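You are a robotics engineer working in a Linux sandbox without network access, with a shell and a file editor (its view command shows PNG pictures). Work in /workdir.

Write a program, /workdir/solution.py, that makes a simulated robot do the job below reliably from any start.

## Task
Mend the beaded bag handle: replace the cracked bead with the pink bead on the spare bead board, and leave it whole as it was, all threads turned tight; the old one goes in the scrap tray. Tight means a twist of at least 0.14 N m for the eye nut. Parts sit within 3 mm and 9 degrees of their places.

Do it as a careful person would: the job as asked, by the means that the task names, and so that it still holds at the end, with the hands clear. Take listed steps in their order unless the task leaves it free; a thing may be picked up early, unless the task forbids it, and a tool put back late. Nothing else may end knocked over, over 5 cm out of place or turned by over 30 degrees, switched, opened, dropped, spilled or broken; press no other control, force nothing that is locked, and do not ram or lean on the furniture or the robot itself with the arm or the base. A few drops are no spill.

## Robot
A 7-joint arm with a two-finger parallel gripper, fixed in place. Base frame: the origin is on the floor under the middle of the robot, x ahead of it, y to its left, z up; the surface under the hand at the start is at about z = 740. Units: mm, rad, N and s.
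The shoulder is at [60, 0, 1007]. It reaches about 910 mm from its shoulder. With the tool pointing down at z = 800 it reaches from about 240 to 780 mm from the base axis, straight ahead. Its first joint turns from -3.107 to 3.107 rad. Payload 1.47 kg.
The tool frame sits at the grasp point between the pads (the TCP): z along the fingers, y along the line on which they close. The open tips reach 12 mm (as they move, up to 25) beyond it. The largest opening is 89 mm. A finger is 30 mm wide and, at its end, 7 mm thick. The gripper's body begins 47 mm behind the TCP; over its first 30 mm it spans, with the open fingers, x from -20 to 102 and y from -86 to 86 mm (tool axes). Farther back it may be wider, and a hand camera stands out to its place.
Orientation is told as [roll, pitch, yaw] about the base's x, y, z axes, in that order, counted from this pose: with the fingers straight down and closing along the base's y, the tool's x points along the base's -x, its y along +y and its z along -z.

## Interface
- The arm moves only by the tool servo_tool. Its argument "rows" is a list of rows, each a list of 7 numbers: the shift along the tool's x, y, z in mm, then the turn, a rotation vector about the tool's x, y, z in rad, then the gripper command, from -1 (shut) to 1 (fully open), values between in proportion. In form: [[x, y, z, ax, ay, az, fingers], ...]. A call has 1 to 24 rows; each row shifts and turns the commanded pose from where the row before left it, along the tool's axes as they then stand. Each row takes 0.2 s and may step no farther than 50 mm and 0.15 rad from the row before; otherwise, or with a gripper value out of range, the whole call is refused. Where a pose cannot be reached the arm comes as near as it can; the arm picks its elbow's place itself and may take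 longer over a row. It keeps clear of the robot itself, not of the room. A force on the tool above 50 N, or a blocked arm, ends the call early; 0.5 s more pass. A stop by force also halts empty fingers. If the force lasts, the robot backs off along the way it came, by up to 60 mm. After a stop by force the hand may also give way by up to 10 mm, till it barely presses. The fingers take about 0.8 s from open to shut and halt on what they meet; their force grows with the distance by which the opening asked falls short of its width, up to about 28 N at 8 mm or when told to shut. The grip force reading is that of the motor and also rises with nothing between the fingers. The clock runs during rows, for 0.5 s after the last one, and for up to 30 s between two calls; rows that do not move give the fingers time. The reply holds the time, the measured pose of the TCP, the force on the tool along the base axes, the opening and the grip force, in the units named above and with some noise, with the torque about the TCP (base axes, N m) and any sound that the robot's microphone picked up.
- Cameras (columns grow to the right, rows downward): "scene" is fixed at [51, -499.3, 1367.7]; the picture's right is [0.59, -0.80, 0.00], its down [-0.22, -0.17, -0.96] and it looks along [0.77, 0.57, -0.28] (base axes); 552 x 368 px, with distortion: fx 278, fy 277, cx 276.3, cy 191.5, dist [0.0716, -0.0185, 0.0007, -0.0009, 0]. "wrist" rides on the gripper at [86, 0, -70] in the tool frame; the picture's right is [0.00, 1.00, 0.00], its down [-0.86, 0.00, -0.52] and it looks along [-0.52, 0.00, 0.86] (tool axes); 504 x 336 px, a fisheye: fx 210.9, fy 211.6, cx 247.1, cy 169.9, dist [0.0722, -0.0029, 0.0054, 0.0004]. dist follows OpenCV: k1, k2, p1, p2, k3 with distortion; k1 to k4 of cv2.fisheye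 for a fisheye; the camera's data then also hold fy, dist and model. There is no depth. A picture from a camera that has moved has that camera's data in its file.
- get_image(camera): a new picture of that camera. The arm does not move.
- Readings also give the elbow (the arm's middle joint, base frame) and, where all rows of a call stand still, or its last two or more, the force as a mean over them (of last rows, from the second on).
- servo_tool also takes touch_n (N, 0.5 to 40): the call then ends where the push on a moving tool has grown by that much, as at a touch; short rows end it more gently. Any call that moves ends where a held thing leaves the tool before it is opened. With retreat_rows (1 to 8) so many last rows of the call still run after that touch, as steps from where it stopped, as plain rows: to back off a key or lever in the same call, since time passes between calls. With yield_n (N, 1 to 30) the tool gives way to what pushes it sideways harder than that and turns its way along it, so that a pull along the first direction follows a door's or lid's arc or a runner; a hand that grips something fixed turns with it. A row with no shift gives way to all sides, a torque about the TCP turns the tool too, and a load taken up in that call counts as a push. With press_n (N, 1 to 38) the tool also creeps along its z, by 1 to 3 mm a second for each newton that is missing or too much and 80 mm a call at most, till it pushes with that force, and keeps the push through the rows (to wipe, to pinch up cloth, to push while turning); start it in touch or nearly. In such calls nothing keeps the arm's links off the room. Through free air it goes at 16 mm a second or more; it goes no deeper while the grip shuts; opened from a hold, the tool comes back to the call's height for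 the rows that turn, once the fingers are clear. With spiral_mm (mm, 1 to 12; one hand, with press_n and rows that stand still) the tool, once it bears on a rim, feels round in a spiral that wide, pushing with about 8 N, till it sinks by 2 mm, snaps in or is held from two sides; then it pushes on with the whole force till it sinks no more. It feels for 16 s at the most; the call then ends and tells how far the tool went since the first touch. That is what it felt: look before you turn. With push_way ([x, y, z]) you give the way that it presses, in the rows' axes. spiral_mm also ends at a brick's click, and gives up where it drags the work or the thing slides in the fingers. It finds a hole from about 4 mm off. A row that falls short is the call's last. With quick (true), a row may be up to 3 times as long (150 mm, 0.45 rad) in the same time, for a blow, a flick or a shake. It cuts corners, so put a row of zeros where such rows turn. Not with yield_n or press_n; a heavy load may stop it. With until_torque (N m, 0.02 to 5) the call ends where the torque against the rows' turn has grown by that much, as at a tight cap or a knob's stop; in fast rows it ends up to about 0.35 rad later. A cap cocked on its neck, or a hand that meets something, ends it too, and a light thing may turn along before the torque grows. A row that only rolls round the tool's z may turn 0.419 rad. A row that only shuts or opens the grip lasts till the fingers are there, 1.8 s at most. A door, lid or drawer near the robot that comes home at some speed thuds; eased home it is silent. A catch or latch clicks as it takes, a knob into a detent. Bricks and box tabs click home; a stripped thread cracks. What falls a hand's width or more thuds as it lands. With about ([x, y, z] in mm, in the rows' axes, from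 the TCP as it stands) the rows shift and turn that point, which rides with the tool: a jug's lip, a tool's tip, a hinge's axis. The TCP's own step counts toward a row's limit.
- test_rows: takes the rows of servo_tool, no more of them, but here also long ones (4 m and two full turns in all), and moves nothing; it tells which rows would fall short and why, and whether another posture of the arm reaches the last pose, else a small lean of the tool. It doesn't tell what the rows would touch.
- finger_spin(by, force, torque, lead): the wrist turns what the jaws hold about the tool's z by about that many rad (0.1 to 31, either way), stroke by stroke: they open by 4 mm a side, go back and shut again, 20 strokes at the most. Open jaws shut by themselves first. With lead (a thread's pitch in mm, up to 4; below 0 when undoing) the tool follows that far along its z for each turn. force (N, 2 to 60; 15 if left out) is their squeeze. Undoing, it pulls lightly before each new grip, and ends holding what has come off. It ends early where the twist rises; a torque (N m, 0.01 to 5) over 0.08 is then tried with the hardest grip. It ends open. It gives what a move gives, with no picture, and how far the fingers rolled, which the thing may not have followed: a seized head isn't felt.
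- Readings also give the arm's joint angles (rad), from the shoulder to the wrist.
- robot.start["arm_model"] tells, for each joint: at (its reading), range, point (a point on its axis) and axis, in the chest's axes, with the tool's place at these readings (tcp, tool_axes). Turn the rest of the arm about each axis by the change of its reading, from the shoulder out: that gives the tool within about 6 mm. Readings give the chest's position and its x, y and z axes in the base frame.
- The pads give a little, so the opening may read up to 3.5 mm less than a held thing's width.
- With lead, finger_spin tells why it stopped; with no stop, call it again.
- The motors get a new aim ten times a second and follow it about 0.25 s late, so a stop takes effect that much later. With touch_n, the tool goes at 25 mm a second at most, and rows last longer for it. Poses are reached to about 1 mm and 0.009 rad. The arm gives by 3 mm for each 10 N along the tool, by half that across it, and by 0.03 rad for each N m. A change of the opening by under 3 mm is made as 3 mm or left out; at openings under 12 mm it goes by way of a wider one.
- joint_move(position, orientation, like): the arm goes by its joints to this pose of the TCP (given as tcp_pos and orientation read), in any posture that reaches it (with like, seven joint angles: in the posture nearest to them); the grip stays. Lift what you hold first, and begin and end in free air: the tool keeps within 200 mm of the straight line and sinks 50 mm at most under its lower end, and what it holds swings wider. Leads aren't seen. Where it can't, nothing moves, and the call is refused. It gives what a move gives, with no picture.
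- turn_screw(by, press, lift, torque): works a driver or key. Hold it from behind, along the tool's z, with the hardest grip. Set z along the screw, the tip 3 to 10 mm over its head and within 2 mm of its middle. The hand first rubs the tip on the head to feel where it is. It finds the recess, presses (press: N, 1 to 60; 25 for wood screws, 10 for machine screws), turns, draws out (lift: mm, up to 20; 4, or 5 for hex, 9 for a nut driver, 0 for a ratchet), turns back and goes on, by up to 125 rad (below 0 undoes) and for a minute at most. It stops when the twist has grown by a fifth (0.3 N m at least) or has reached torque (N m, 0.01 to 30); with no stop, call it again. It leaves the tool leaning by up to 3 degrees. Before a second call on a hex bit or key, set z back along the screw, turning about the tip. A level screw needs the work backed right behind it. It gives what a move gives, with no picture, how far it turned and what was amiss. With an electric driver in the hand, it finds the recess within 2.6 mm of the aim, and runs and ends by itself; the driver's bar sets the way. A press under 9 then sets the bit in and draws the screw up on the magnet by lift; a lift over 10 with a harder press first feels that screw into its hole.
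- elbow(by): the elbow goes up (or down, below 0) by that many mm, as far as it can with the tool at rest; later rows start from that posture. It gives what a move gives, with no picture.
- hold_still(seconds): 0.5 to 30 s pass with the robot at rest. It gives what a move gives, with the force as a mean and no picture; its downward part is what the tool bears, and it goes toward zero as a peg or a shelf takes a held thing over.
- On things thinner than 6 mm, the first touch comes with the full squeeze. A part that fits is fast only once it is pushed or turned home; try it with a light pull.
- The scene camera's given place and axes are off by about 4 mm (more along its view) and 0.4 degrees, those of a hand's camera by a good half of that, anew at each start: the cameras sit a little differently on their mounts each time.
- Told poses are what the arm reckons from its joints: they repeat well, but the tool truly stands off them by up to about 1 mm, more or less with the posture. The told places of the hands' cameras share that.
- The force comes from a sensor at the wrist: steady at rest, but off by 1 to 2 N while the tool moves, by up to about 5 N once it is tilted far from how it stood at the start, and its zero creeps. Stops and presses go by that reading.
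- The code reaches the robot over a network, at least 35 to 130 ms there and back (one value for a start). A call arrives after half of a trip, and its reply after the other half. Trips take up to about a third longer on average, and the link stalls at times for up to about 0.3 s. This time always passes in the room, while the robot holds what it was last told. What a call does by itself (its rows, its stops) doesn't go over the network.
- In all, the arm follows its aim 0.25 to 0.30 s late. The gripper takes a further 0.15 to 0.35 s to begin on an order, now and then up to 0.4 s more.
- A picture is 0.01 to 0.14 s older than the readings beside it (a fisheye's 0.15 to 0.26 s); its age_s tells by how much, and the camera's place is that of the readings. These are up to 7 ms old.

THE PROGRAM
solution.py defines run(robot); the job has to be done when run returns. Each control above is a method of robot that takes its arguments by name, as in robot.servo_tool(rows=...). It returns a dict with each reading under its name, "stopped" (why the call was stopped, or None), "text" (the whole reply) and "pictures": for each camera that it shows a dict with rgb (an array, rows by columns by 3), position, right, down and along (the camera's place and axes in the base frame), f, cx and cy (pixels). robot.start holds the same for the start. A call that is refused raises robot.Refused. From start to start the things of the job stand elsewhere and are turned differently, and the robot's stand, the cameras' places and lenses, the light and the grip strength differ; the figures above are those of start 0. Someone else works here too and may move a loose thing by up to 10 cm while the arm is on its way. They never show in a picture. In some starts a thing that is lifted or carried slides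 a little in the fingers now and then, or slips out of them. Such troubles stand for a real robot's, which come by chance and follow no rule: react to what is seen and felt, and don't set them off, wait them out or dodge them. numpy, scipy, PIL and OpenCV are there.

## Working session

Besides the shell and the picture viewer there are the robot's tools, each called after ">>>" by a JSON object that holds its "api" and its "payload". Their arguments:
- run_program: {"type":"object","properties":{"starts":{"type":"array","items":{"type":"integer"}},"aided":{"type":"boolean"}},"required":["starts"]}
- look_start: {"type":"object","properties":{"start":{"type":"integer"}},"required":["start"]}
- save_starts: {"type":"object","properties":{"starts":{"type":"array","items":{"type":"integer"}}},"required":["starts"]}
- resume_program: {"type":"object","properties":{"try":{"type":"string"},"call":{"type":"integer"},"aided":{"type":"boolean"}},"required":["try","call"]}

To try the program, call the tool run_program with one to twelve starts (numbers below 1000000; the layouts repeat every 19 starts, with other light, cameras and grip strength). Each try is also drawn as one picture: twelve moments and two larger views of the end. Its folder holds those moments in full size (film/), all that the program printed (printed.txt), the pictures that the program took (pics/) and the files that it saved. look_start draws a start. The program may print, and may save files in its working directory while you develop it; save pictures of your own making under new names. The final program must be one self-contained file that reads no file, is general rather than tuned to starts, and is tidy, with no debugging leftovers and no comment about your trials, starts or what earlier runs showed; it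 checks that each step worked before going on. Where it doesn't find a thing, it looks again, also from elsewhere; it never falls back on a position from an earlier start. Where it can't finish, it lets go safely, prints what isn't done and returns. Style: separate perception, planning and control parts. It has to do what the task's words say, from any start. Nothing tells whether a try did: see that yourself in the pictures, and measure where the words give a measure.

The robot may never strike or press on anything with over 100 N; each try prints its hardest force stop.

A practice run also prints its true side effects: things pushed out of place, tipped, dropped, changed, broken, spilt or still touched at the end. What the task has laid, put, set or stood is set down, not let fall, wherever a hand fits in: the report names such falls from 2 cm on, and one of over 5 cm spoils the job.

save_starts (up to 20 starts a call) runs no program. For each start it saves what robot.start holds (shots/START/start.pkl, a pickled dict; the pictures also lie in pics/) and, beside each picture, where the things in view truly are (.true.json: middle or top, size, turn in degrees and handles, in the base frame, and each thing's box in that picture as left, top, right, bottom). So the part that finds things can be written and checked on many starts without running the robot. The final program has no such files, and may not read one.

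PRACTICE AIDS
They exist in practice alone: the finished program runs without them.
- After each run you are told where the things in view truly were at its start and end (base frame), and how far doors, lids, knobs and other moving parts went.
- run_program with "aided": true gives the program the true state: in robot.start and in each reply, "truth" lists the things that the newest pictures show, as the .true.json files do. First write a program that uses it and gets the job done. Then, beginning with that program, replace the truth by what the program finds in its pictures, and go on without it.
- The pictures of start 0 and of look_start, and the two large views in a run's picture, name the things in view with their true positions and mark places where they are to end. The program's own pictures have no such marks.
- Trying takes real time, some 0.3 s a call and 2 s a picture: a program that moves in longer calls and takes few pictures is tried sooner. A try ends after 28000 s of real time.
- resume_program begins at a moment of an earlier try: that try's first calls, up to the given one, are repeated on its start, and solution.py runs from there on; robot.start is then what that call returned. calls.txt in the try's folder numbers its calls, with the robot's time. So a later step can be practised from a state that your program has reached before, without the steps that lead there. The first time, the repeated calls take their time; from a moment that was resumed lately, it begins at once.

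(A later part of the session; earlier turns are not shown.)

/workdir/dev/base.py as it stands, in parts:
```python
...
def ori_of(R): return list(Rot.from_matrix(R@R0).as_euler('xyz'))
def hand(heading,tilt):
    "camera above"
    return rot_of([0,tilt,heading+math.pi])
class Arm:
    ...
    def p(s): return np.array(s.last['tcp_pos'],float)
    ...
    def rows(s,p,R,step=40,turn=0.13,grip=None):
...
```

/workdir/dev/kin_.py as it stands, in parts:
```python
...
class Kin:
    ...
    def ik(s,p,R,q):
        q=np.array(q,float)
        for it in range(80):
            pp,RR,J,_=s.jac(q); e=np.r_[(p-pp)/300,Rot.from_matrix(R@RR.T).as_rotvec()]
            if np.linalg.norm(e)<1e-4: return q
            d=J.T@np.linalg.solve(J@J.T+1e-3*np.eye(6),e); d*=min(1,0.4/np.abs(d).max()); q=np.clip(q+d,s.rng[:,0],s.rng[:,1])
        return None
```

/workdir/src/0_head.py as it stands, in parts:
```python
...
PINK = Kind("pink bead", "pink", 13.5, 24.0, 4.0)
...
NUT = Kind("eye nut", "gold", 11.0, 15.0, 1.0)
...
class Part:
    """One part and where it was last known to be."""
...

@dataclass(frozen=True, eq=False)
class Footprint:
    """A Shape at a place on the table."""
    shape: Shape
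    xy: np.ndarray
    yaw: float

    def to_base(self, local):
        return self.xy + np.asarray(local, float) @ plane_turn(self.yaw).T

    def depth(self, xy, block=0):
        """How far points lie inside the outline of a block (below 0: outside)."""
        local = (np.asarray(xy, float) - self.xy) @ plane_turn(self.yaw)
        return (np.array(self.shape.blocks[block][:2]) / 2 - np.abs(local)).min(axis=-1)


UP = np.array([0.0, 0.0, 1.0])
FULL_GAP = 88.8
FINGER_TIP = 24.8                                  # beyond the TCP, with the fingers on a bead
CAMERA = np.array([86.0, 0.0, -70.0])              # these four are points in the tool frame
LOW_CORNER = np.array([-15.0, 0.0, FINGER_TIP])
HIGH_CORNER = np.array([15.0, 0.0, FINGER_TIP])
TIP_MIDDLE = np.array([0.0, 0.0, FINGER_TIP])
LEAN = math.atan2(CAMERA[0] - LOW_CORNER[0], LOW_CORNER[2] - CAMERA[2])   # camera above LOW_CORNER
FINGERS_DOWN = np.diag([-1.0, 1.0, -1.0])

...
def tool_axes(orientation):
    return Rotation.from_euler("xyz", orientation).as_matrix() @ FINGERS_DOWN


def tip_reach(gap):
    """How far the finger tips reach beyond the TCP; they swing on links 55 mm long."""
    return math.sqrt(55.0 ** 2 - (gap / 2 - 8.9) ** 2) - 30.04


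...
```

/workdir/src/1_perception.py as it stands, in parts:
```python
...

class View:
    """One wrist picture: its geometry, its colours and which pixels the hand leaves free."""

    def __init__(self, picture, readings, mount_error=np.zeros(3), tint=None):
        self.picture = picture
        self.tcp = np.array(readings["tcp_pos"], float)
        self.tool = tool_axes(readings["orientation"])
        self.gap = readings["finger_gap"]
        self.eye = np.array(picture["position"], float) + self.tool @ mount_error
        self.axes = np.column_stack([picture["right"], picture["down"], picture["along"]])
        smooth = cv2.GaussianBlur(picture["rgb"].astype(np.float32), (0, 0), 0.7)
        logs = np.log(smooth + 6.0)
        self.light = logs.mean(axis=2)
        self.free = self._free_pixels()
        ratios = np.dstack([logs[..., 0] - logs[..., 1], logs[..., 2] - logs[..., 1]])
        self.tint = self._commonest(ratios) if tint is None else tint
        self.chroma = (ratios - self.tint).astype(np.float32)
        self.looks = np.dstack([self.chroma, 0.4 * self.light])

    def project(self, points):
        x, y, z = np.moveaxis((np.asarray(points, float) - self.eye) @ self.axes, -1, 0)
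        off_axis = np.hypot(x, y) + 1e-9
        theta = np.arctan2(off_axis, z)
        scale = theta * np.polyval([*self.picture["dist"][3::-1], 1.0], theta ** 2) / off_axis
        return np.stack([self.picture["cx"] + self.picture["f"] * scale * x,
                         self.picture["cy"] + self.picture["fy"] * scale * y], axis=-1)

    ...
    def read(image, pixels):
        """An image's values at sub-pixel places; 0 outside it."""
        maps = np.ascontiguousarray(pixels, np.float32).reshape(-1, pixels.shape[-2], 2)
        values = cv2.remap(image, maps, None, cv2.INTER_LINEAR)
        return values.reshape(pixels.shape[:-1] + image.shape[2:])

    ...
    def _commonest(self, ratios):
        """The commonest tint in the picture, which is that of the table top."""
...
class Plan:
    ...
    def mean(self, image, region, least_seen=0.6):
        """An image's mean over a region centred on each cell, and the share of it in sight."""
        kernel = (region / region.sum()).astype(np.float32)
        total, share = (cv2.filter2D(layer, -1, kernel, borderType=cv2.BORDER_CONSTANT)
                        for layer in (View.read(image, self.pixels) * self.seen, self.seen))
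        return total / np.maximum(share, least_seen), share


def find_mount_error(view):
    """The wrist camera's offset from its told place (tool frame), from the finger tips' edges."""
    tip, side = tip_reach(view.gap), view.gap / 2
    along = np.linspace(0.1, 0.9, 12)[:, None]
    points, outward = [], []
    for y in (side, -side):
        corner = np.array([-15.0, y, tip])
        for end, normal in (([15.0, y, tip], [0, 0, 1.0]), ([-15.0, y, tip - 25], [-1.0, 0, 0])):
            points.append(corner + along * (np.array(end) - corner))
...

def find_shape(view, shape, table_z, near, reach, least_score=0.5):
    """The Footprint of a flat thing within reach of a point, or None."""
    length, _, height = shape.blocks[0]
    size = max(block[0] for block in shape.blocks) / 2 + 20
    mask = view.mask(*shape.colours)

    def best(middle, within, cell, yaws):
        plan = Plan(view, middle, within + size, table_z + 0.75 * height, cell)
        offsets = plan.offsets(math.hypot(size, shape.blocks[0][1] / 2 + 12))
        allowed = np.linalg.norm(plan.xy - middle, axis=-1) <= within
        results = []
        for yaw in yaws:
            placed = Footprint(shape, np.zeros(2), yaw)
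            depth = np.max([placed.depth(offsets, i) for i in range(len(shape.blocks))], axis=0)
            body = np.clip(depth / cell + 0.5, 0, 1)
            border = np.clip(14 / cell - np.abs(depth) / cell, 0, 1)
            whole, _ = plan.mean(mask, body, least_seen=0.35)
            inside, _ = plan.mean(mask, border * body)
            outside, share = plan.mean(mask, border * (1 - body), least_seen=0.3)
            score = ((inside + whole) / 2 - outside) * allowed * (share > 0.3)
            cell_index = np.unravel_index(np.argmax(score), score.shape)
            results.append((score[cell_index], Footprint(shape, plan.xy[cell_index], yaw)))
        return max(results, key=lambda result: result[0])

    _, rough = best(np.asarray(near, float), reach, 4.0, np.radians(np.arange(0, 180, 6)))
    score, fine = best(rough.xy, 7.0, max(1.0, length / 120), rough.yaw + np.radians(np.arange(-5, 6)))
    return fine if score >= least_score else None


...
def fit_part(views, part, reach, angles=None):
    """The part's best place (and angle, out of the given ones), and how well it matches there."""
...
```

View /tmp/m.png

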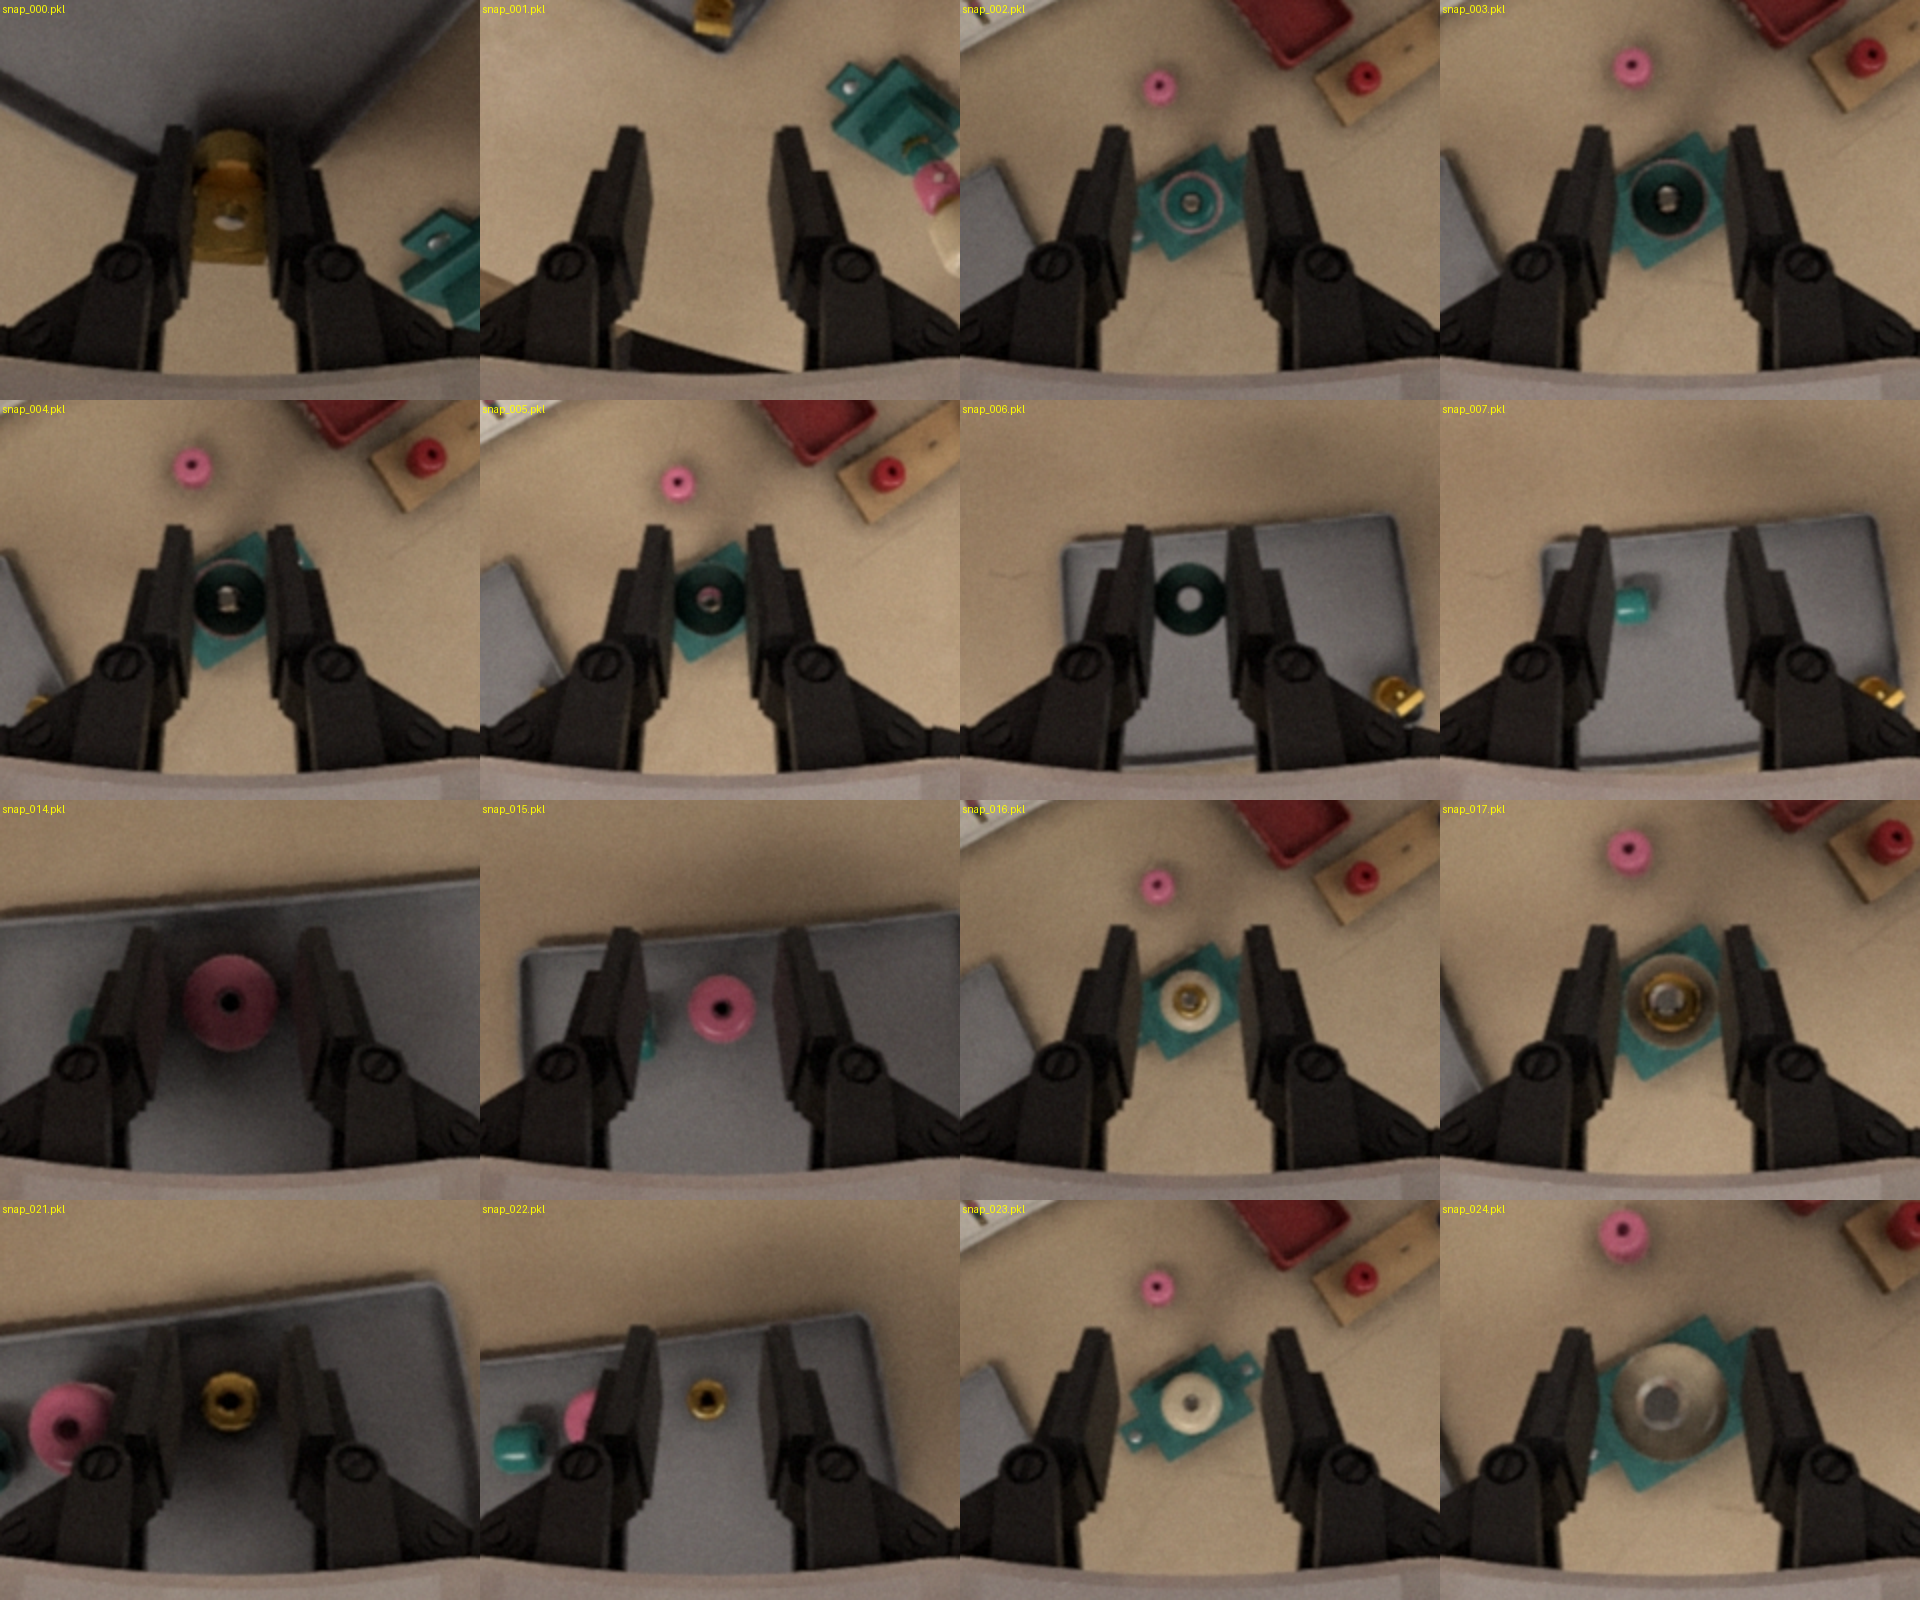

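```bash
cd /workdir; cat > /tmp/t2.py <<'E'
import pickle,time,glob,json
exec(open('/workdir/src/0_head.py').read()+open('/workdir/src/1_perception.py').read())
np.set_printoptions(precision=1,suppress=True,linewidth=220)
def L(f): return pickle.load(open(f,'rb'))
ray=(LOW_CORNER-CAMERA)/np.linalg.norm(LOW_CORNER-CAMERA); B=np.array([np.cross([0,1,0],ray),[0,1,0],ray])
print(B)
E_=[]
for s in range(19):
    d=L(f'/workdir/shots/{s}/start.pkl'); v=View(d['pictures']['wrist'],d); e=find_mount_error(v); E_.append(B@e); print(s,B@e,v.gap,end='; ')
E_=np.array(E_); print('\n',E_.mean(0),np.median(E_,0),E_.std(0))
for st in (4,7,10,11,13,14,16):
    D=[L(f'/workdir/runs/012_start{st}/snap_{i:03d}.pkl') for i in range(5)]
    print(st,E_[st],[B@find_mount_error(View(d['pic'],d)) for d in D])
D=[L(f'/workdir/runs/008_start0/snap_{i:03d}.pkl') for i in (1,2,7,8,9,15,16,22,23,29)]
print(E_[0],[(d['finger_gap'],B@find_mount_error(View(d['pic'],d))) for d in D])
# overlay
ims=[]
for d in (L('/workdir/runs/012_start4/snap_001.pkl'),D[0]):
    v=View(d['pic'],d); e=find_mount_error(v); v=View(d['pic'],d,e)
    S=7; im=cv2.resize(np.clip(d['pic']['rgb']*2.0,0,255).astype(np.uint8),None,fx=S,fy=S,interpolation=cv2.INTER_CUBIC)
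    tip=tip_reach(v.gap)
    for sg in (1,-1):
        for y in (v.gap/2,v.gap/2+7):
            P=np.array([[15,sg*y,tip-30],[15,sg*y,tip],[-15,sg*y,tip],[-15,sg*y,tip-30]])
            px=(v.project(v.tcp+P@v.tool.T)+0.5)*S
            cv2.polylines(im,[px.astype(np.int32)],False,(0,255,0),1)
    ims.append(im[180*S:290*S,110*S:390*S])
cv2.imwrite('/tmp/m.png',np.vstack(ims)[...,::-1])
E
python3 /tmp/t2.py
```

```text
[[ 0.7 -0.   0.7]
 [ 0.   1.   0. ]
 [-0.7  0.   0.7]]
0 [0.5 1.9 3.3] 88.8; 1 [ 2.4 -2.8  6.1] 88.8; 2 [-0.1 -0.8 -0.6] 88.8; 3 [-0.   0.5  3.9] 88.7; 4 [0.6 1.5 7.9] 88.8; 5 [ 0.8 -2.2  5.4] 88.7; 6 [ 2.2 -0.8  1.2] 88.7; 7 [1.  2.1 2.5] 88.8; 8 [-3.3 -1.3 -5.3] 88.8; 9 [ 4.6 -1.   1.3] 89.0; 10 [0.6 1.2 5.7] 88.8; 11 [0.7 1.6 5. ] 88.7; 12 [2.7 0.3 5.5] 88.8; 13 [2.5 1.7 7.8] 88.8; 14 [-2.1  1.3 -1.2] 88.7; 15 [-0.   1.4  0.2] 88.9; 16 [-2.   2.2  3.8] 88.9; 17 [-1.  -0.1 -2.1] 88.9; 18 [ 1.1 -0.5  0.8] 88.8; 
 [0.6 0.3 2.7] [0.6 0.5 3.3] [1.8 1.5 3.4]
4 [0.6 1.5 7.9] [array([0.9, 0.2, 7.4]), array([ 0.5, -0.1,  7.3]), array([ 0.3, -0.2,  7.9]), array([ 0.7, -0.4,  7.4]), array([ 1.5, -1.4,  6.7])]
7 [1.  2.1 2.5] [array([0.4, 1. , 2.4]), array([0.2, 0.8, 2.1]), array([0.5, 1. , 1.9]), array([-0.5, -0.1,  2.2]), array([0.8, 0.3, 1.6])]
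10 [0.6 1.2 5.7] [array([ 0.4, -0.1,  5.2]), array([ 0.3, -0.1,  5.4]), array([0.4, 0.2, 5.5]), array([-0.3, -0.3,  5.7]), array([ 0.7, -0.3,  4.9])]
11 [0.7 1.6 5. ] [array([ 1.2, -0.1,  4.8]), array([0.7, 0. , 4.9]), array([ 0.8, -0. ,  4.5]), array([0.7, 0.4, 5. ]), array([ 0.9, -0.5,  4.4])]
13 [2.5 1.7 7.8] [array([2.6, 0.9, 7.5]), array([2. , 1.5, 7.8]), array([2.3, 1.2, 7.7]), array([1.5, 0.7, 7.6]), array([ 4.1,  4.4, -3. ])]
14 [-2.1  1.3 -1.2] [array([-2.2,  0.1, -1.6]), array([-2.1,  0.3, -1.9]), array([-2.5,  0.2, -1.7]), array([-2.8, -0.2, -1.7]), array([-2.1, -0.1, -1.9])]
16 [-2.   2.2  3.8] [array([-1.8,  1.5,  4. ]), array([-2.2,  1.2,  4. ]), array([-2.2,  1.4,  4. ]), array([-2.3,  1.1,  3.9]), array([-1.6,  1.3,  4. ])]
[0.5 1.9 3.3] [(36.0, array([2.1, 1.7, 2.9])), (32.7, array([2.6, 0.9, 4.4])), (34.0, array([2.6, 1.2, 3. ])), (34.0, array([2.5, 0.8, 1.8])), (38.9, array([2. , 1.3, 3.2])), (38.9, array([2.2, 1.5, 3.1])), (29.7, array([3.2, 1.3, 5.4])), (29.7, array([3.5, 1.2, 4.3])), (43.6, array([1.9, 0.9, 3.7])), (43.6, array([2.1, 0.8, 2.5]))]
```

View /tmp/m.png

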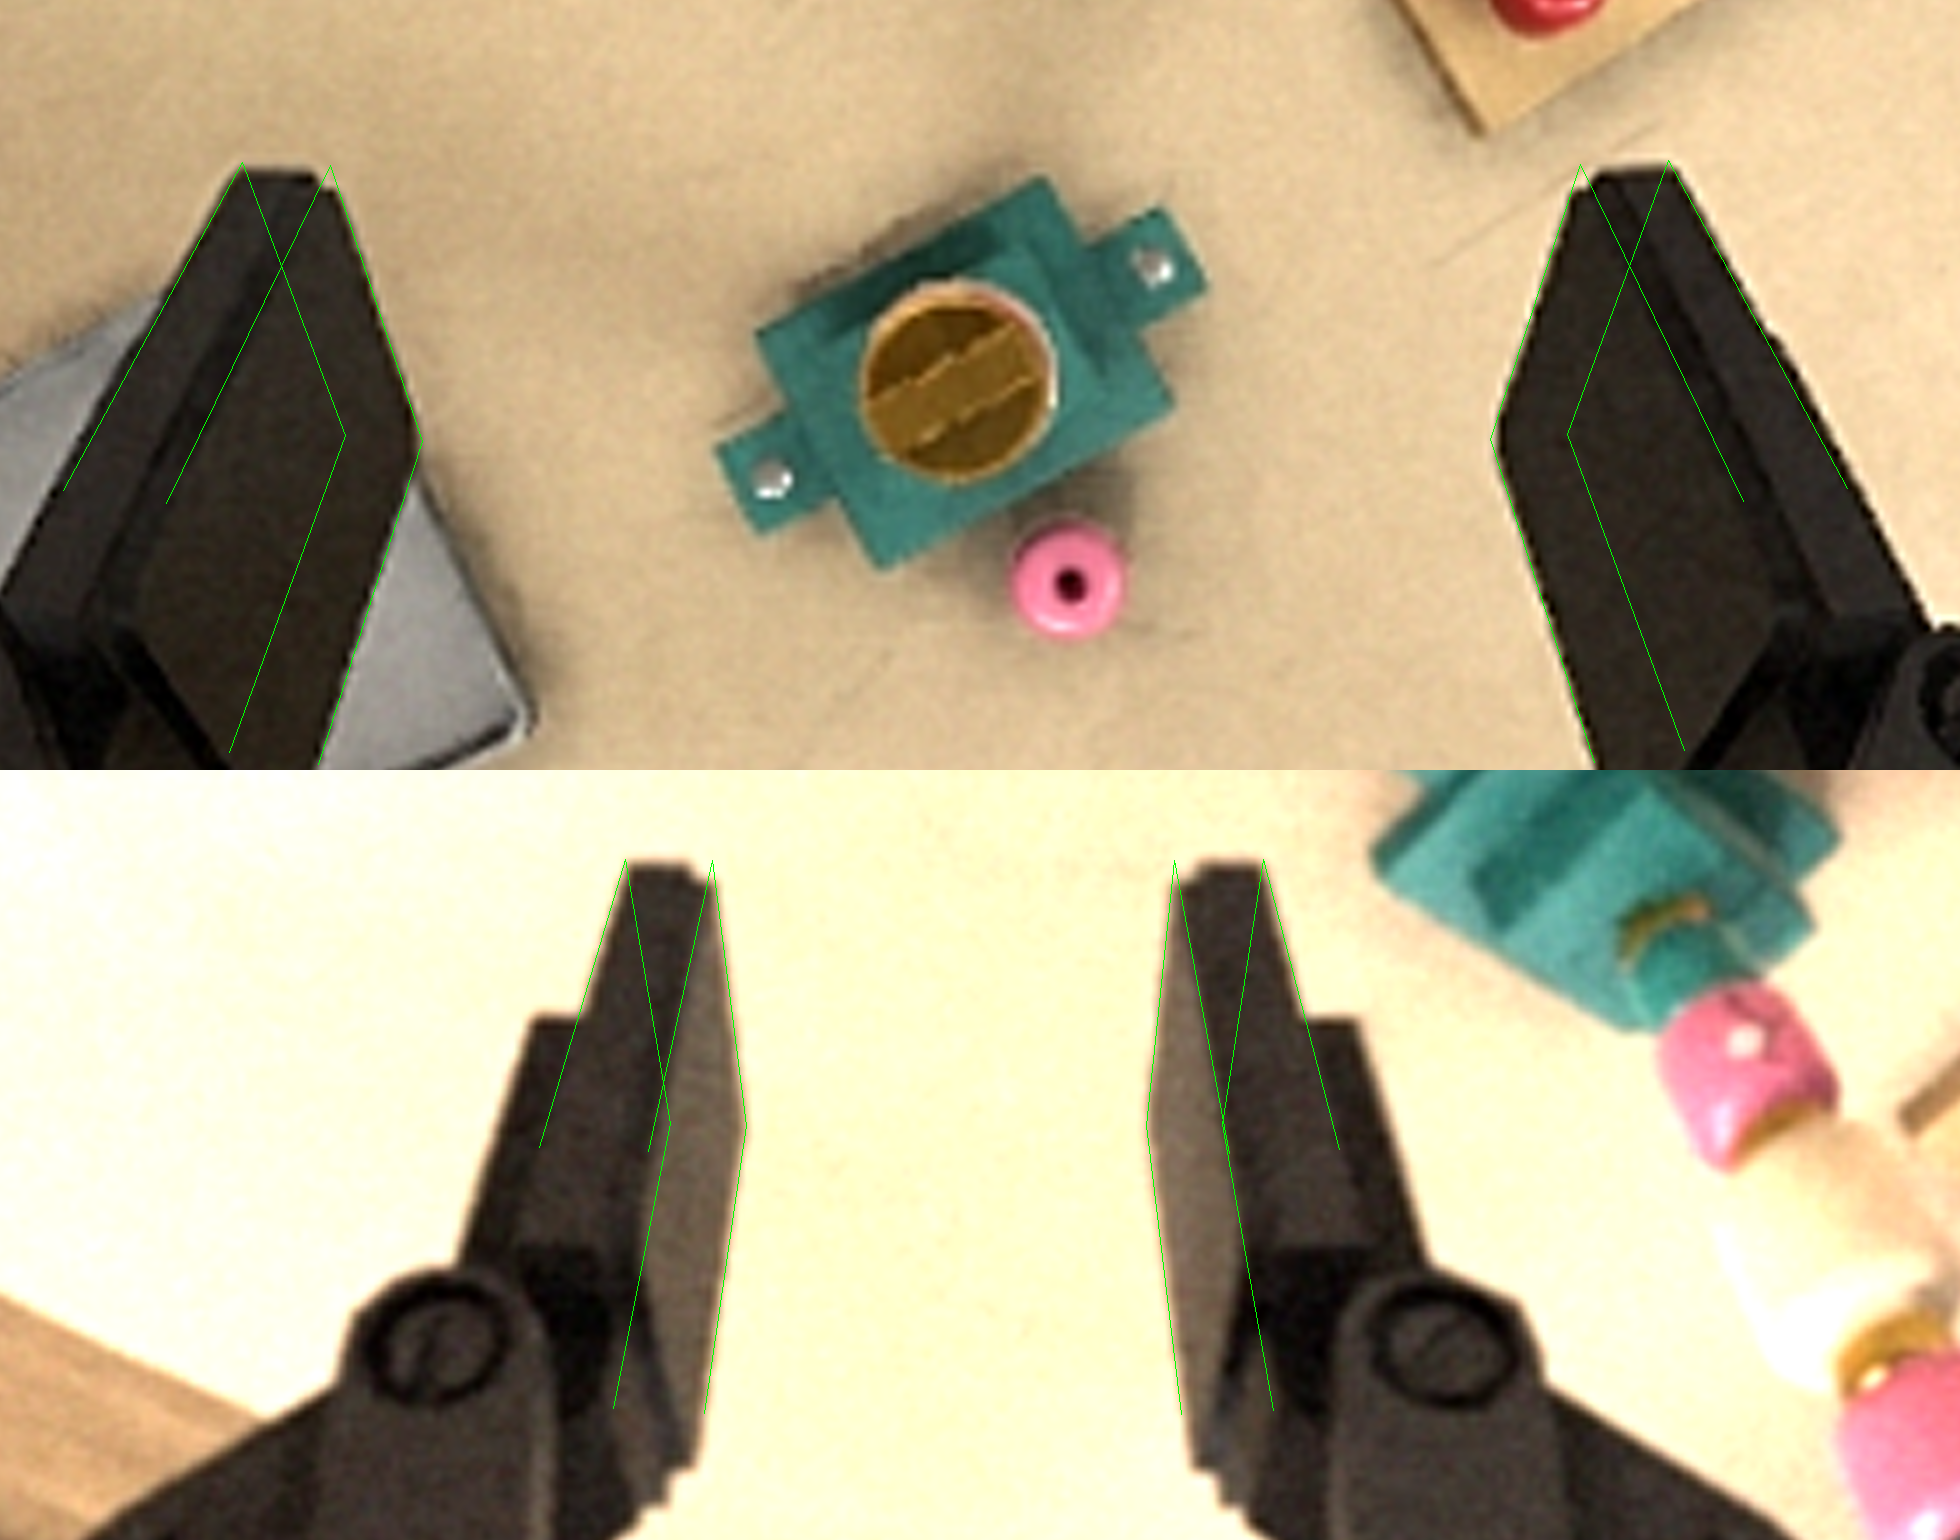

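```bash
cd /workdir; cat > /tmp/t3.py <<'E'
import pickle,time,glob,json
exec(open('/workdir/src/0_head.py').read()+open('/workdir/src/1_perception.py').read())
np.set_printoptions(precision=2,suppress=True,linewidth=220)
def L(f): return pickle.load(open(f,'rb'))
def rel(p,d):
    R=tool_axes(d['orientation']); A=R.T@np.column_stack([p['right'],p['down'],p['along']])
    return R.T@(np.array(p['position'])-d['tcp_pos']),A[:,2]*100,p.get('age_s')
for st in (4,10,13):
    d=L(f'/workdir/shots/{st}/start.pkl'); print(st,*rel(d['pictures']['wrist'],d))
    for i in range(5):
        d=L(f'/workdir/runs/012_start{st}/snap_{i:03d}.pkl'); print('   ',*rel(d['pic'],d),d['tcp_pos'],d['pic']['position'])
d=L(f'/workdir/shots/0/start.pkl'); print(0,*rel(d['pictures']['wrist'],d))
for i in (1,2,7,8,9,15,16,22,23,29):
    d=L(f'/workdir/runs/008_start0/snap_{i:03d}.pkl'); print('   ',*rel(d['pic'],d))
print({k:v for k,v in d['pic'].items() if k!='rgb'}); print(d['text'][:600], d.get('taken'))
E
python3 /tmp/t3.py
```

```text
4 [ 85.6  -0.6 -70.4] [-51.54  -0.25  85.69] 0.184
    [ 85.34   0.5  -69.97] [-51.89  -0.07  85.49] 0.163 [548.3, 219.5, 1050.0] [ 608.3  244.1 1139.3]
    [ 85.43   0.48 -69.84] [-51.79   0.24  85.55] 0.17 [597.0, 250.8, 1000.1] [ 601.5  247.2 1110.3]
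    [ 85.9    0.58 -70.16] [-51.67   0.17  85.62] 0.167 [502.9, 223.0, 999.1] [ 508.4  219.  1109.8]
    [ 85.38   0.86 -69.98] [-51.75   0.11  85.56] 0.166 [544.7, 257.4, 999.8] [ 550.7  254.5 1110. ]
    [ 84.4    1.76 -69.97] [-51.95   0.2   85.45] 0.16 [473.8, 250.8, 819.1] [468.3 249.3 928.6]
10 [ 85.7  -0.8 -70.5] [-51.74  -0.03  85.58] 0.23
    [ 85.48   0.58 -70.1 ] [-51.66  -0.11  85.63] 0.243 [644.5, 130.4, 1049.9] [ 708.2  143.5 1139.3]
    [ 85.78   0.44 -70.11] [-51.78   0.01  85.55] 0.228 [697.0, 152.7, 1000.0] [ 701.   147.7 1110.6]
    [ 85.91   0.02 -70.22] [-51.78   0.06  85.54] 0.227 [604.5, 124.0, 998.5] [ 609.   120.3 1109.3]
    [ 86.41   0.99 -70.04] [-51.67  -0.25  85.62] 0.25 [772.5, 104.6, 1000.0] [ 777.7   99.6 1111. ]
    [ 85.26   0.45 -70.16] [-51.76   0.12  85.56] 0.231 [575.3, 149.1, 819.4] [570.3 150.  929.7]
13 [ 85.6  -0.4 -70.1] [-51.69   0.12  85.61] 0.186
    [ 85.37   0.68 -69.89] [-51.79  -0.03  85.53] 0.193 [550.3, 265.2, 1050.3] [ 608.3  294.1 1139.6]
    [ 85.89  -0.12 -69.81] [-51.79   0.04  85.54] 0.206 [595.8, 300.8, 999.5] [ 601.3  297.6 1110. ]
    [ 85.64   0.3  -69.82] [-51.77  -0.    85.56] 0.192 [503.7, 272.1, 999.3] [ 509.4  268.7 1109.6]
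    [ 86.16   0.72 -69.26] [-51.82   0.05  85.53] 0.202 [609.3, 201.1, 999.1] [ 615.8  197.4 1109.4]
    [ 84.79   0.95 -70.11] [-51.85  -0.05  85.51] 0.185 [474.5, 299.7, 819.0] [469.2 299.6 928.9]
0 [ 86.3   -0.33 -70.2 ] [-51.81  -0.1   85.53] 0.202
    [ 85.01  -0.24 -70.58] [-51.65   0.03  85.62] 0.188
    [ 85.     0.69 -70.39] [-51.69  -0.12  85.61] 0.201
    [ 85.22   0.31 -70.83] [-51.67  -0.08  85.62] 0.197
    [ 84.29   0.66 -69.92] [-51.64   0.03  85.64] 0.198
    [ 85.31   0.2  -70.45] [-51.73   0.03  85.58] 0.216
    [ 85.27   0.18 -70.97] [-51.52  -0.23  85.72] 0.218
    [ 85.     0.13 -70.69] [-51.67  -0.01  85.62] 0.207
    [ 85.41   0.22 -70.86] [-51.61   0.02  85.65] 0.189
    [ 85.33   0.57 -70.75] [-51.71   0.    85.6 ] 0.202
    [ 85.09   0.62 -70.47] [-51.66   0.01  85.63] 0.191
{'position': array([664.3, 559.5, 938.5]), 'right': array([ 0., -1., -0.]), 'down': array([-0.96,  0.  , -0.28]), 'along': array([ 0.28,  0.  , -0.96]), 'f': 210.9, 'cx': 247.1, 'cy': 169.9, 'fy': 211.6, 'dist': array([ 0.07, -0.  ,  0.01,  0.  ]), 'model': 'fisheye', 'age_s': 0.191}
taken 
```

```bash
cd /workdir; cat dev/base.py dev/kin_.py > solution.py; cat >> solution.py <<'E'

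def run(robot):
    np.set_printoptions(precision=2,suppress=True,linewidth=220)
    a=Arm(robot); k=Kin(robot.start)
    def cam():
        p=robot.get_image(camera='wrist')['pictures']['wrist']; A=np.column_stack([p['right'],p['down'],p['along']])
        M=np.array([[0,1,0],[-0.856,0,-0.517],[-0.517,0,0.856]]).T; R=A@M.T
        return np.array(p['position'])-R@np.array([86,0,-70.])
    print('start',a.p,cam(),robot.hold_still(seconds=0.5)['tcp_pos'])
    R=hand(0.3,0.26); p=np.array([550,200,1050.]); q=k.ik(p,R,[0.3,0.3,0,1.5,0,1.2,0])
    a.last=robot.joint_move(position=list(p),orientation=ori_of(R),like=list(q))
    R=hand(-0.5,0.82)
    for p in ([600,200,1020],[600,200,1000],[601,200,1000],[500,100,900],[500,100,850],[500,101,850],[500,101,850]):
        a.last=robot.servo_tool(rows=a.rows(np.array(p,float),R)); o=[a.p-p,cam()-p]
        for i in range(2):
            a.last=robot.hold_still(seconds=0.5); o+=[a.p-p]
        o+=[cam()-p]
        print(*o)
    r=robot.test_rows(rows=[[0,0,100,0,0,0,1],[0,0,400,0,0,0,1]]); print({k:v for k,v in r.items() if k not in('truth','pictures')})
    print(a.last['text'])
E
```

```text
(no output)
```

>>> {"api": "run_program", "payload": {"starts": [0], "aided": true}}

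```text
start 0: the program ran to its end; ended at 28 s after 39 calls; force stops 0; side effects: none; picture: runs/013_start0/film.png
truly, at the start (base frame, mm): teal bead middle [650.0, 250.0, 789.0], turned -90.0 degrees; pink bead middle [742.0, 227.0, 752.0], turned 34.0 degrees; cream bead middle [650.0, 250.0, 848.0], turned -90.0 degrees; pink bead middle [650.0, 250.0, 885.0], turned -90.0 degrees; teal bead middle [650.0, 250.0, 907.0], turned -90.0 degrees; eye nut middle [650.0, 250.0, 935.0], turned -90.0 degrees; cracked bead middle [650.0, 250.0, 811.0], turned -90.0 degrees; scrap tray top [758.0, 93.0, 744.0], turned -176.0 degrees; red bead middle [660.0, 80.0, 764.0], turned -90.0 degrees; blue bead middle [660.0, -40.0, 762.0], turned -90.0 degrees
truly, at the end (base frame, mm): teal bead middle [650.0, 250.0, 789.0], turned -90.0 degrees; pink bead middle [742.0, 227.0, 752.0], turned 34.0 degrees; spacer bead middle [650.0, 250.0, 827.0], turned -90.0 degrees; cream bead middle [650.0, 250.0, 848.0], turned -90.0 degrees; spacer bead middle [650.0, 250.0, 868.0], turned -90.0 degrees; pink bead middle [650.0, 250.0, 885.0], turned -90.0 degrees; teal bead middle [650.0, 250.0, 907.0], turned -90.0 degrees; eye nut middle [650.0, 250.0, 935.0], turned -90.0 degrees; cracked bead middle [650.0, 250.0, 811.0], turned -90.0 degrees; scrap tray top [758.0, 93.0, 744.0], turned -176.0 degrees; red bead middle [660.0, 80.0, 764.0], turned -90.0 degrees; spare bead board middle [660.0, 20.0, 751.0], turned -90.0 degrees; handle rod middle [650.0, 250.0, 839.0], turned -90.0 degrees; blue bead middle [660.0, -40.0, 762.0], turned -90.0 degrees; scrap tray middle [758.0, 93.0, 752.0], turned -176.0 degrees; bead tray middle [690.0, 490.0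, 746.0], turned -90.0 degrees
start [ 441.4   21.5 1143.5] [ 441.2    21.09 1143.82] [441.4, 21.3, 1143.5]
[-0.3  1.   0.1] [-1.3   0.8  -0.11] [ 0.2  0.3 -0.3] [ 0.2  0.3 -0.3] [-0.98  0.24 -0.51]
[-0.8  0.2 -0.1] [-1.58  0.29 -0.35] [-0.7  0.3  0.1] [-0.7  0.3  0.1] [-1.57  0.26 -0.15]
[ 0.4 -1.   0.2] [-0.68 -0.75 -0.15] [ 0.2 -0.8  0. ] [ 0.2 -0.8  0. ] [-0.89 -0.48 -0.25]
[ 0.2  0.6 -0.7] [-0.88  0.82 -0.85] [ 0.1  0.6 -0.7] [ 0.2  0.6 -0.7] [-0.75  0.75 -0.95]
[0.7 0.2 0.2] [-0.36  0.37  0.37] [0.4 0.  0.2] [0.4 0.  0.1] [-0.55  0.29  0.38]
[-0.2  0.1  0.2] [-1.35  0.19  0.08] [-0.1  0.   0.2] [-0.2  0.   0.2] [-1.35  0.09  0.08]
[-0.3  0.2  0. ] [-1.29  0.2  -0.1 ] [-0.2  0.   0.1] [-0.3  0.   0.1] [-1.18 -0.02  0.  ]
{'stopped': None, 'text': 'would fall short: row 2 (row 2: the arm is stretched; short by 10.0 mm and 0.0 rad; no clear posture reaches the last pose from here)', 'would fall short': 'row 2 (row 2: the arm is stretched; short by 10.0 mm and 0.0 rad; no clear posture reaches the last pose from here)'}
time: 28.2
tcp_pos: [499.7, 101.0, 850.1]
orientation: [-0.005, 0.829, 2.639]
contact_force: [0.0, -0.3, 0.0]
mean force: [0.1, -0.38, -0.18]
wrist_torque: [0.02, 0.01, 0.03]
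finger_gap: 88.8
finger_force: 0.1
joint angles: [0.375, 0.014, 0.03, 2.55, -1.595, 0.618, 2.313]
elbow: [112.1, 22.1, 1299.1]
chest position: [-0.1, -0.1, 1006.9]
chest axes: [[1.0, 0.0, 0.0], [0.0, 1.0, 0.0], [0.0, 0.0, 1.0]]
```

```bash
cd /workdir; python3 - <<'E'
s=open('src/1_perception.py').read()
old=s[s.index('class View:'):s.index('        smooth = cv2.GaussianBlur')]
new='''@dataclass(frozen=True, eq=False)
class Camera:
    """The wrist camera's place and axes in the tool frame, and the tint it gives the table top."""
    place: np.ndarray
    axes: np.ndarray
    tint: np.ndarray = None

    @classmethod
    def as_told(cls, picture, readings):
        to_tool = tool_axes(readings["orientation"]).T
        return cls(to_tool @ (np.array(picture["position"]) - readings["tcp_pos"]),
                   to_tool @ np.column_stack([picture["right"], picture["down"], picture["along"]]))


class View:
    """One wrist picture: its geometry, its colours and which pixels the hand leaves free."""

    def __init__(self, camera, picture, readings):
        self.picture = picture
        self.tcp = np.array(readings["tcp_pos"], float)
        self.tool = tool_axes(readings["orientation"])
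        self.gap = readings["finger_gap"]
        self.eye = self.tcp + self.tool @ camera.place
        self.axes = self.tool @ camera.axes
'''
s=s.replace(old,new).replace('self._commonest(ratios) if tint is None else tint','self._commonest(ratios) if camera.tint is None else camera.tint')
old=s[s.index('def find_mount_error'):s.index('def find_shape')]
new='''def find_mount_error(views):
    """How far the camera sits from where the views assume it (tool frame), from the pads' edges."""
    along = np.linspace(0.1, 0.9, 12)[:, None]

    def edge_sharpness(view):
        tip = tip_reach(view.gap) - PAD_INSET
        points, outward = [], []
        for y in (view.gap / 2, -view.gap / 2):
            corner = np.array([LOW_CORNER[0] + PAD_INSET, y, tip])
            for edge, normal in (([28.0, 0, 0], [0, 0, 1.0]), ([0, 0, -25.0], [-1.0, 0, 0])):
                points.append(corner + along * edge)
                outward.append(np.tile(normal, (len(along), 1)))
        points, outward = np.vstack(points), np.vstack(outward)
        brightness = np.exp(view.light - np.median(view.light[view.free > 0]))

        def pixels(local):
            return view.project(view.tcp + local @ view.tool.T)

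        tangents = np.gradient(pixels(points).reshape(4, -1, 2), axis=1).reshape(-1, 2)
        normals = tangents[:, ::-1] * [1, -1] / np.linalg.norm(tangents, axis=1, keepdims=True)
        normals *= np.sign(((pixels(points + outward) - pixels(points)) * normals).sum(axis=1))[:, None]

        def score(errors):
            edge = pixels(points - np.asarray(errors)[..., None, :])
            return (view.read(brightness, edge + normals) - view.read(brightness, edge - normals)).mean(axis=-1)

        return score

    scores = [edge_sharpness(view) for view in views]
    coarse = (np.indices((15, 15, 15)).reshape(3, -1).T - 7) * 0.9
    first = coarse[np.argmax(sum(score(coarse) for score in scores))]
    simplex = first + np.vstack([np.zeros(3), 0.6 * np.eye(3)])
    return minimize(lambda error: -sum(score(error) for score in scores), first, method="Nelder-Mead",
                    options={"initial_simplex": simplex, "xatol": 0.03, "fatol": 1.0}).x


'''
s=s.replace(old,new)
open('src/1_perception.py','w').write(s)
s=open('src/0_head.py').read()
s=s.replace('''FINGER_TIP = 24.8 ''','''PAD_INSET = 1.0                                    # a pad ends this far inside its finger's outline
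FINGER_TIP = 24.8 ''')
open('src/0_head.py','w').write(s)
E
cat > /tmp/lib.py <<'E'
import pickle,time,glob,json
exec(''.join(open(f).read() for f in sorted(glob.glob('/workdir/src/[0-9]_*.py'))))
np.set_printoptions(precision=1,suppress=True,linewidth=220)
def L(f): return pickle.load(open(f,'rb'))
def start(s): return L(f'/workdir/shots/{s}/start.pkl')
def cam0(s):
    d=start(s); return Camera.as_told(d['pictures']['wrist'],d)
E
cat > /tmp/t2.py <<'E'
exec(open('/tmp/lib.py').read())
ray=(LOW_CORNER-CAMERA)/np.linalg.norm(LOW_CORNER-CAMERA); B=np.array([np.cross([0,1,0],ray),[0,1,0],ray])
E_=[]
for s in range(19):
    d=start(s); c=cam0(s); v=View(c,d['pictures']['wrist'],d); e=find_mount_error([v])+c.place-CAMERA; E_.append(B@e)
E_=np.array(E_); print('\n',E_.mean(0),np.median(E_,0),E_.std(0))
for st in (4,7,10,11,13,14,16):
    D=[L(f'/workdir/runs/012_start{st}/snap_{i:03d}.pkl') for i in range(5)]; c=cam0(st)
    print(st,E_[st],[B@(find_mount_error([View(c,d['pic'],d)])+c.place-CAMERA) for d in D])
    T={t['name']:t for d in D for t in d['truth'] if 'centre' in t and (t['name']!='pink bead' or t['centre'][2]<770)}
    rod=np.array(T['eye nut']['centre'][:2]); sp=np.array(T['pink bead']['centre'][:2])
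    V=[View(c,d['pic'],d) for d in D]; c=Camera(c.place+find_mount_error(V[:4]),c.axes,V[0].tint); V=[View(c,d['pic'],d) for d in D]
    print('    nut',[fit_part([v],Part(NUT,'',rod+[2,1],917),6)[0].xy-rod for v in V[:4]],'spare',[fit_part([v],Part(PINK,'',sp+[2,1],740),6)[0].xy-sp for v in V[:4]])
D=[L(f'/workdir/runs/008_start0/snap_{i:03d}.pkl') for i in (1,2,7,8,9,15,16,22,23,29)]; c=cam0(0)
print(E_[0],[(d['finger_gap'],B@(find_mount_error([View(c,d['pic'],d)])+c.place-CAMERA)) for d in D])
E
python3 /tmp/t2.py
```

```text
 [ 0.1 -0.   1.4] [-0.   0.5  1.4] [1.9 1.3 3.4]
4 [-0.   0.9  6.4] [array([-0. ,  0.9,  6.3]), array([-0.1,  0.9,  6.3]), array([-0. ,  0.9,  6.4]), array([-0. ,  0.9,  6.3]), array([-0.1,  0.9,  6.3])]
    nut [array([0.5, 1.3]), array([ 0.2, -0. ]), array([ 0.3, -1.2]), array([2., 1.])] spare [array([0.8, 2.1]), array([ 1.2, -0.7]), array([ 1.3, -1.2]), array([2.2, 1.5])]
7 [0.6 1.5 1.2] [array([0.4, 1.6, 1.2]), array([0.4, 1.5, 1.2]), array([0.5, 1.5, 1.2]), array([0.5, 1.5, 1.1]), array([0.4, 1.6, 1.1])]
    nut [array([0.2, 0.3]), array([1. , 0.5]), array([-0.8, -0.5]), array([-4.8, -5.8])] spare [array([-0.5,  1. ]), array([0.2, 2.2]), array([0. , 0.3]), array([1.8, 3.3])]
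10 [-0.   0.4  4.1] [array([-0.1,  0.4,  4. ]), array([-0. ,  0.4,  4. ]), array([-0. ,  0.4,  4. ]), array([0. , 0.4, 3.9]), array([-0.1,  0.4,  4. ])]
    nut [array([0.5, 1.2]), array([1.2, 1. ]), array([-0.7, -1. ]), array([-4.8, -5.8])] spare [array([1.5, 1. ]), array([2.5, 1. ]), array([ 1. , -1.5]), array([6.2, 4.8])]
11 [0.3 0.6 3.5] [array([0.3, 0.5, 3.6]), array([0.3, 0.5, 3.6]), array([0.3, 0.6, 3.5]), array([0.3, 0.6, 3.5]), array([0.3, 0.6, 3.5])]
    nut [array([0. , 1.3]), array([ 1.5, -0.5]), array([1. , 0.3]), array([ 1.2, -0. ])] spare [array([-0.8,  1.5]), array([0.2, 0.2]), array([1. , 0.8]), array([1.7, 0.7])]
13 [2.  1.3 6.5] [array([2. , 1.3, 6.5]), array([1.8, 1.2, 6.5]), array([2. , 1.3, 6.6]), array([2. , 1.3, 6.5]), array([2. , 1.3, 6.4])]
    nut [array([0.7, 1. ]), array([ 0. , -0.3]), array([-0.3, -1.7]), array([ 5.7, -5.8])] spare [array([1.5, 1. ]), array([ 1. , -1.2]), array([ 0.7, -2.2]), array([1.5, 0.5])]
14 [-2.4  0.5 -2.9] [array([-2.5,  0.6, -2.8]), array([-2.4,  0.5, -2.8]), array([-2.5,  0.6, -2.9]), array([-2.5,  0.6, -2.9]), array([-2.4,  0.6, -3. ])]
    nut [array([-0.3, -0.3]), array([ 1.2, -1.7]), array([ 7.3, -4.5]), array([-4.8, -5.8])] spare [array([0.3, 0.3]), array([-0.7, -0.8]), array([-0.8, -2. ]), array([-1., -1.])]
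16 [-2.4  1.7  2.8] [array([-2.2,  1.6,  2.6]), array([-2.2,  1.6,  2.7]), array([-2.1,  1.6,  2.8]), array([-2.1,  1.6,  2.6]), array([-2.1,  1.6,  2.6])]
    nut [array([1.8, 0.2]), array([ 1.3, -0.5]), array([ 1.5, -0. ]), array([ 6.8, -5.8])] spare [array([ 1. , -0.7]), array([ 0. , -1.5]), array([2.3, 0.2]), array([ 2.5, -0.7])]
[0.5 1.6 1.4] [(36.0, array([0.7, 1.7, 2. ])), (32.7, array([1. , 1.6, 3.5])), (34.0, array([1.5, 1.6, 1.3])), (34.0, array([1.2, 1.7, 1.5])), (38.9, array([0.5, 1.7, 2. ])), (38.9, array([1.4, 1.6, 1.5])), (29.7, array([1.2, 1.6, 3.9])), (29.7, array([1.9, 1.7, 2.1])), (43.6, array([0.6, 1.6, 2.2])), (43.6, array([1.1, 1.6, 1.5]))]
```

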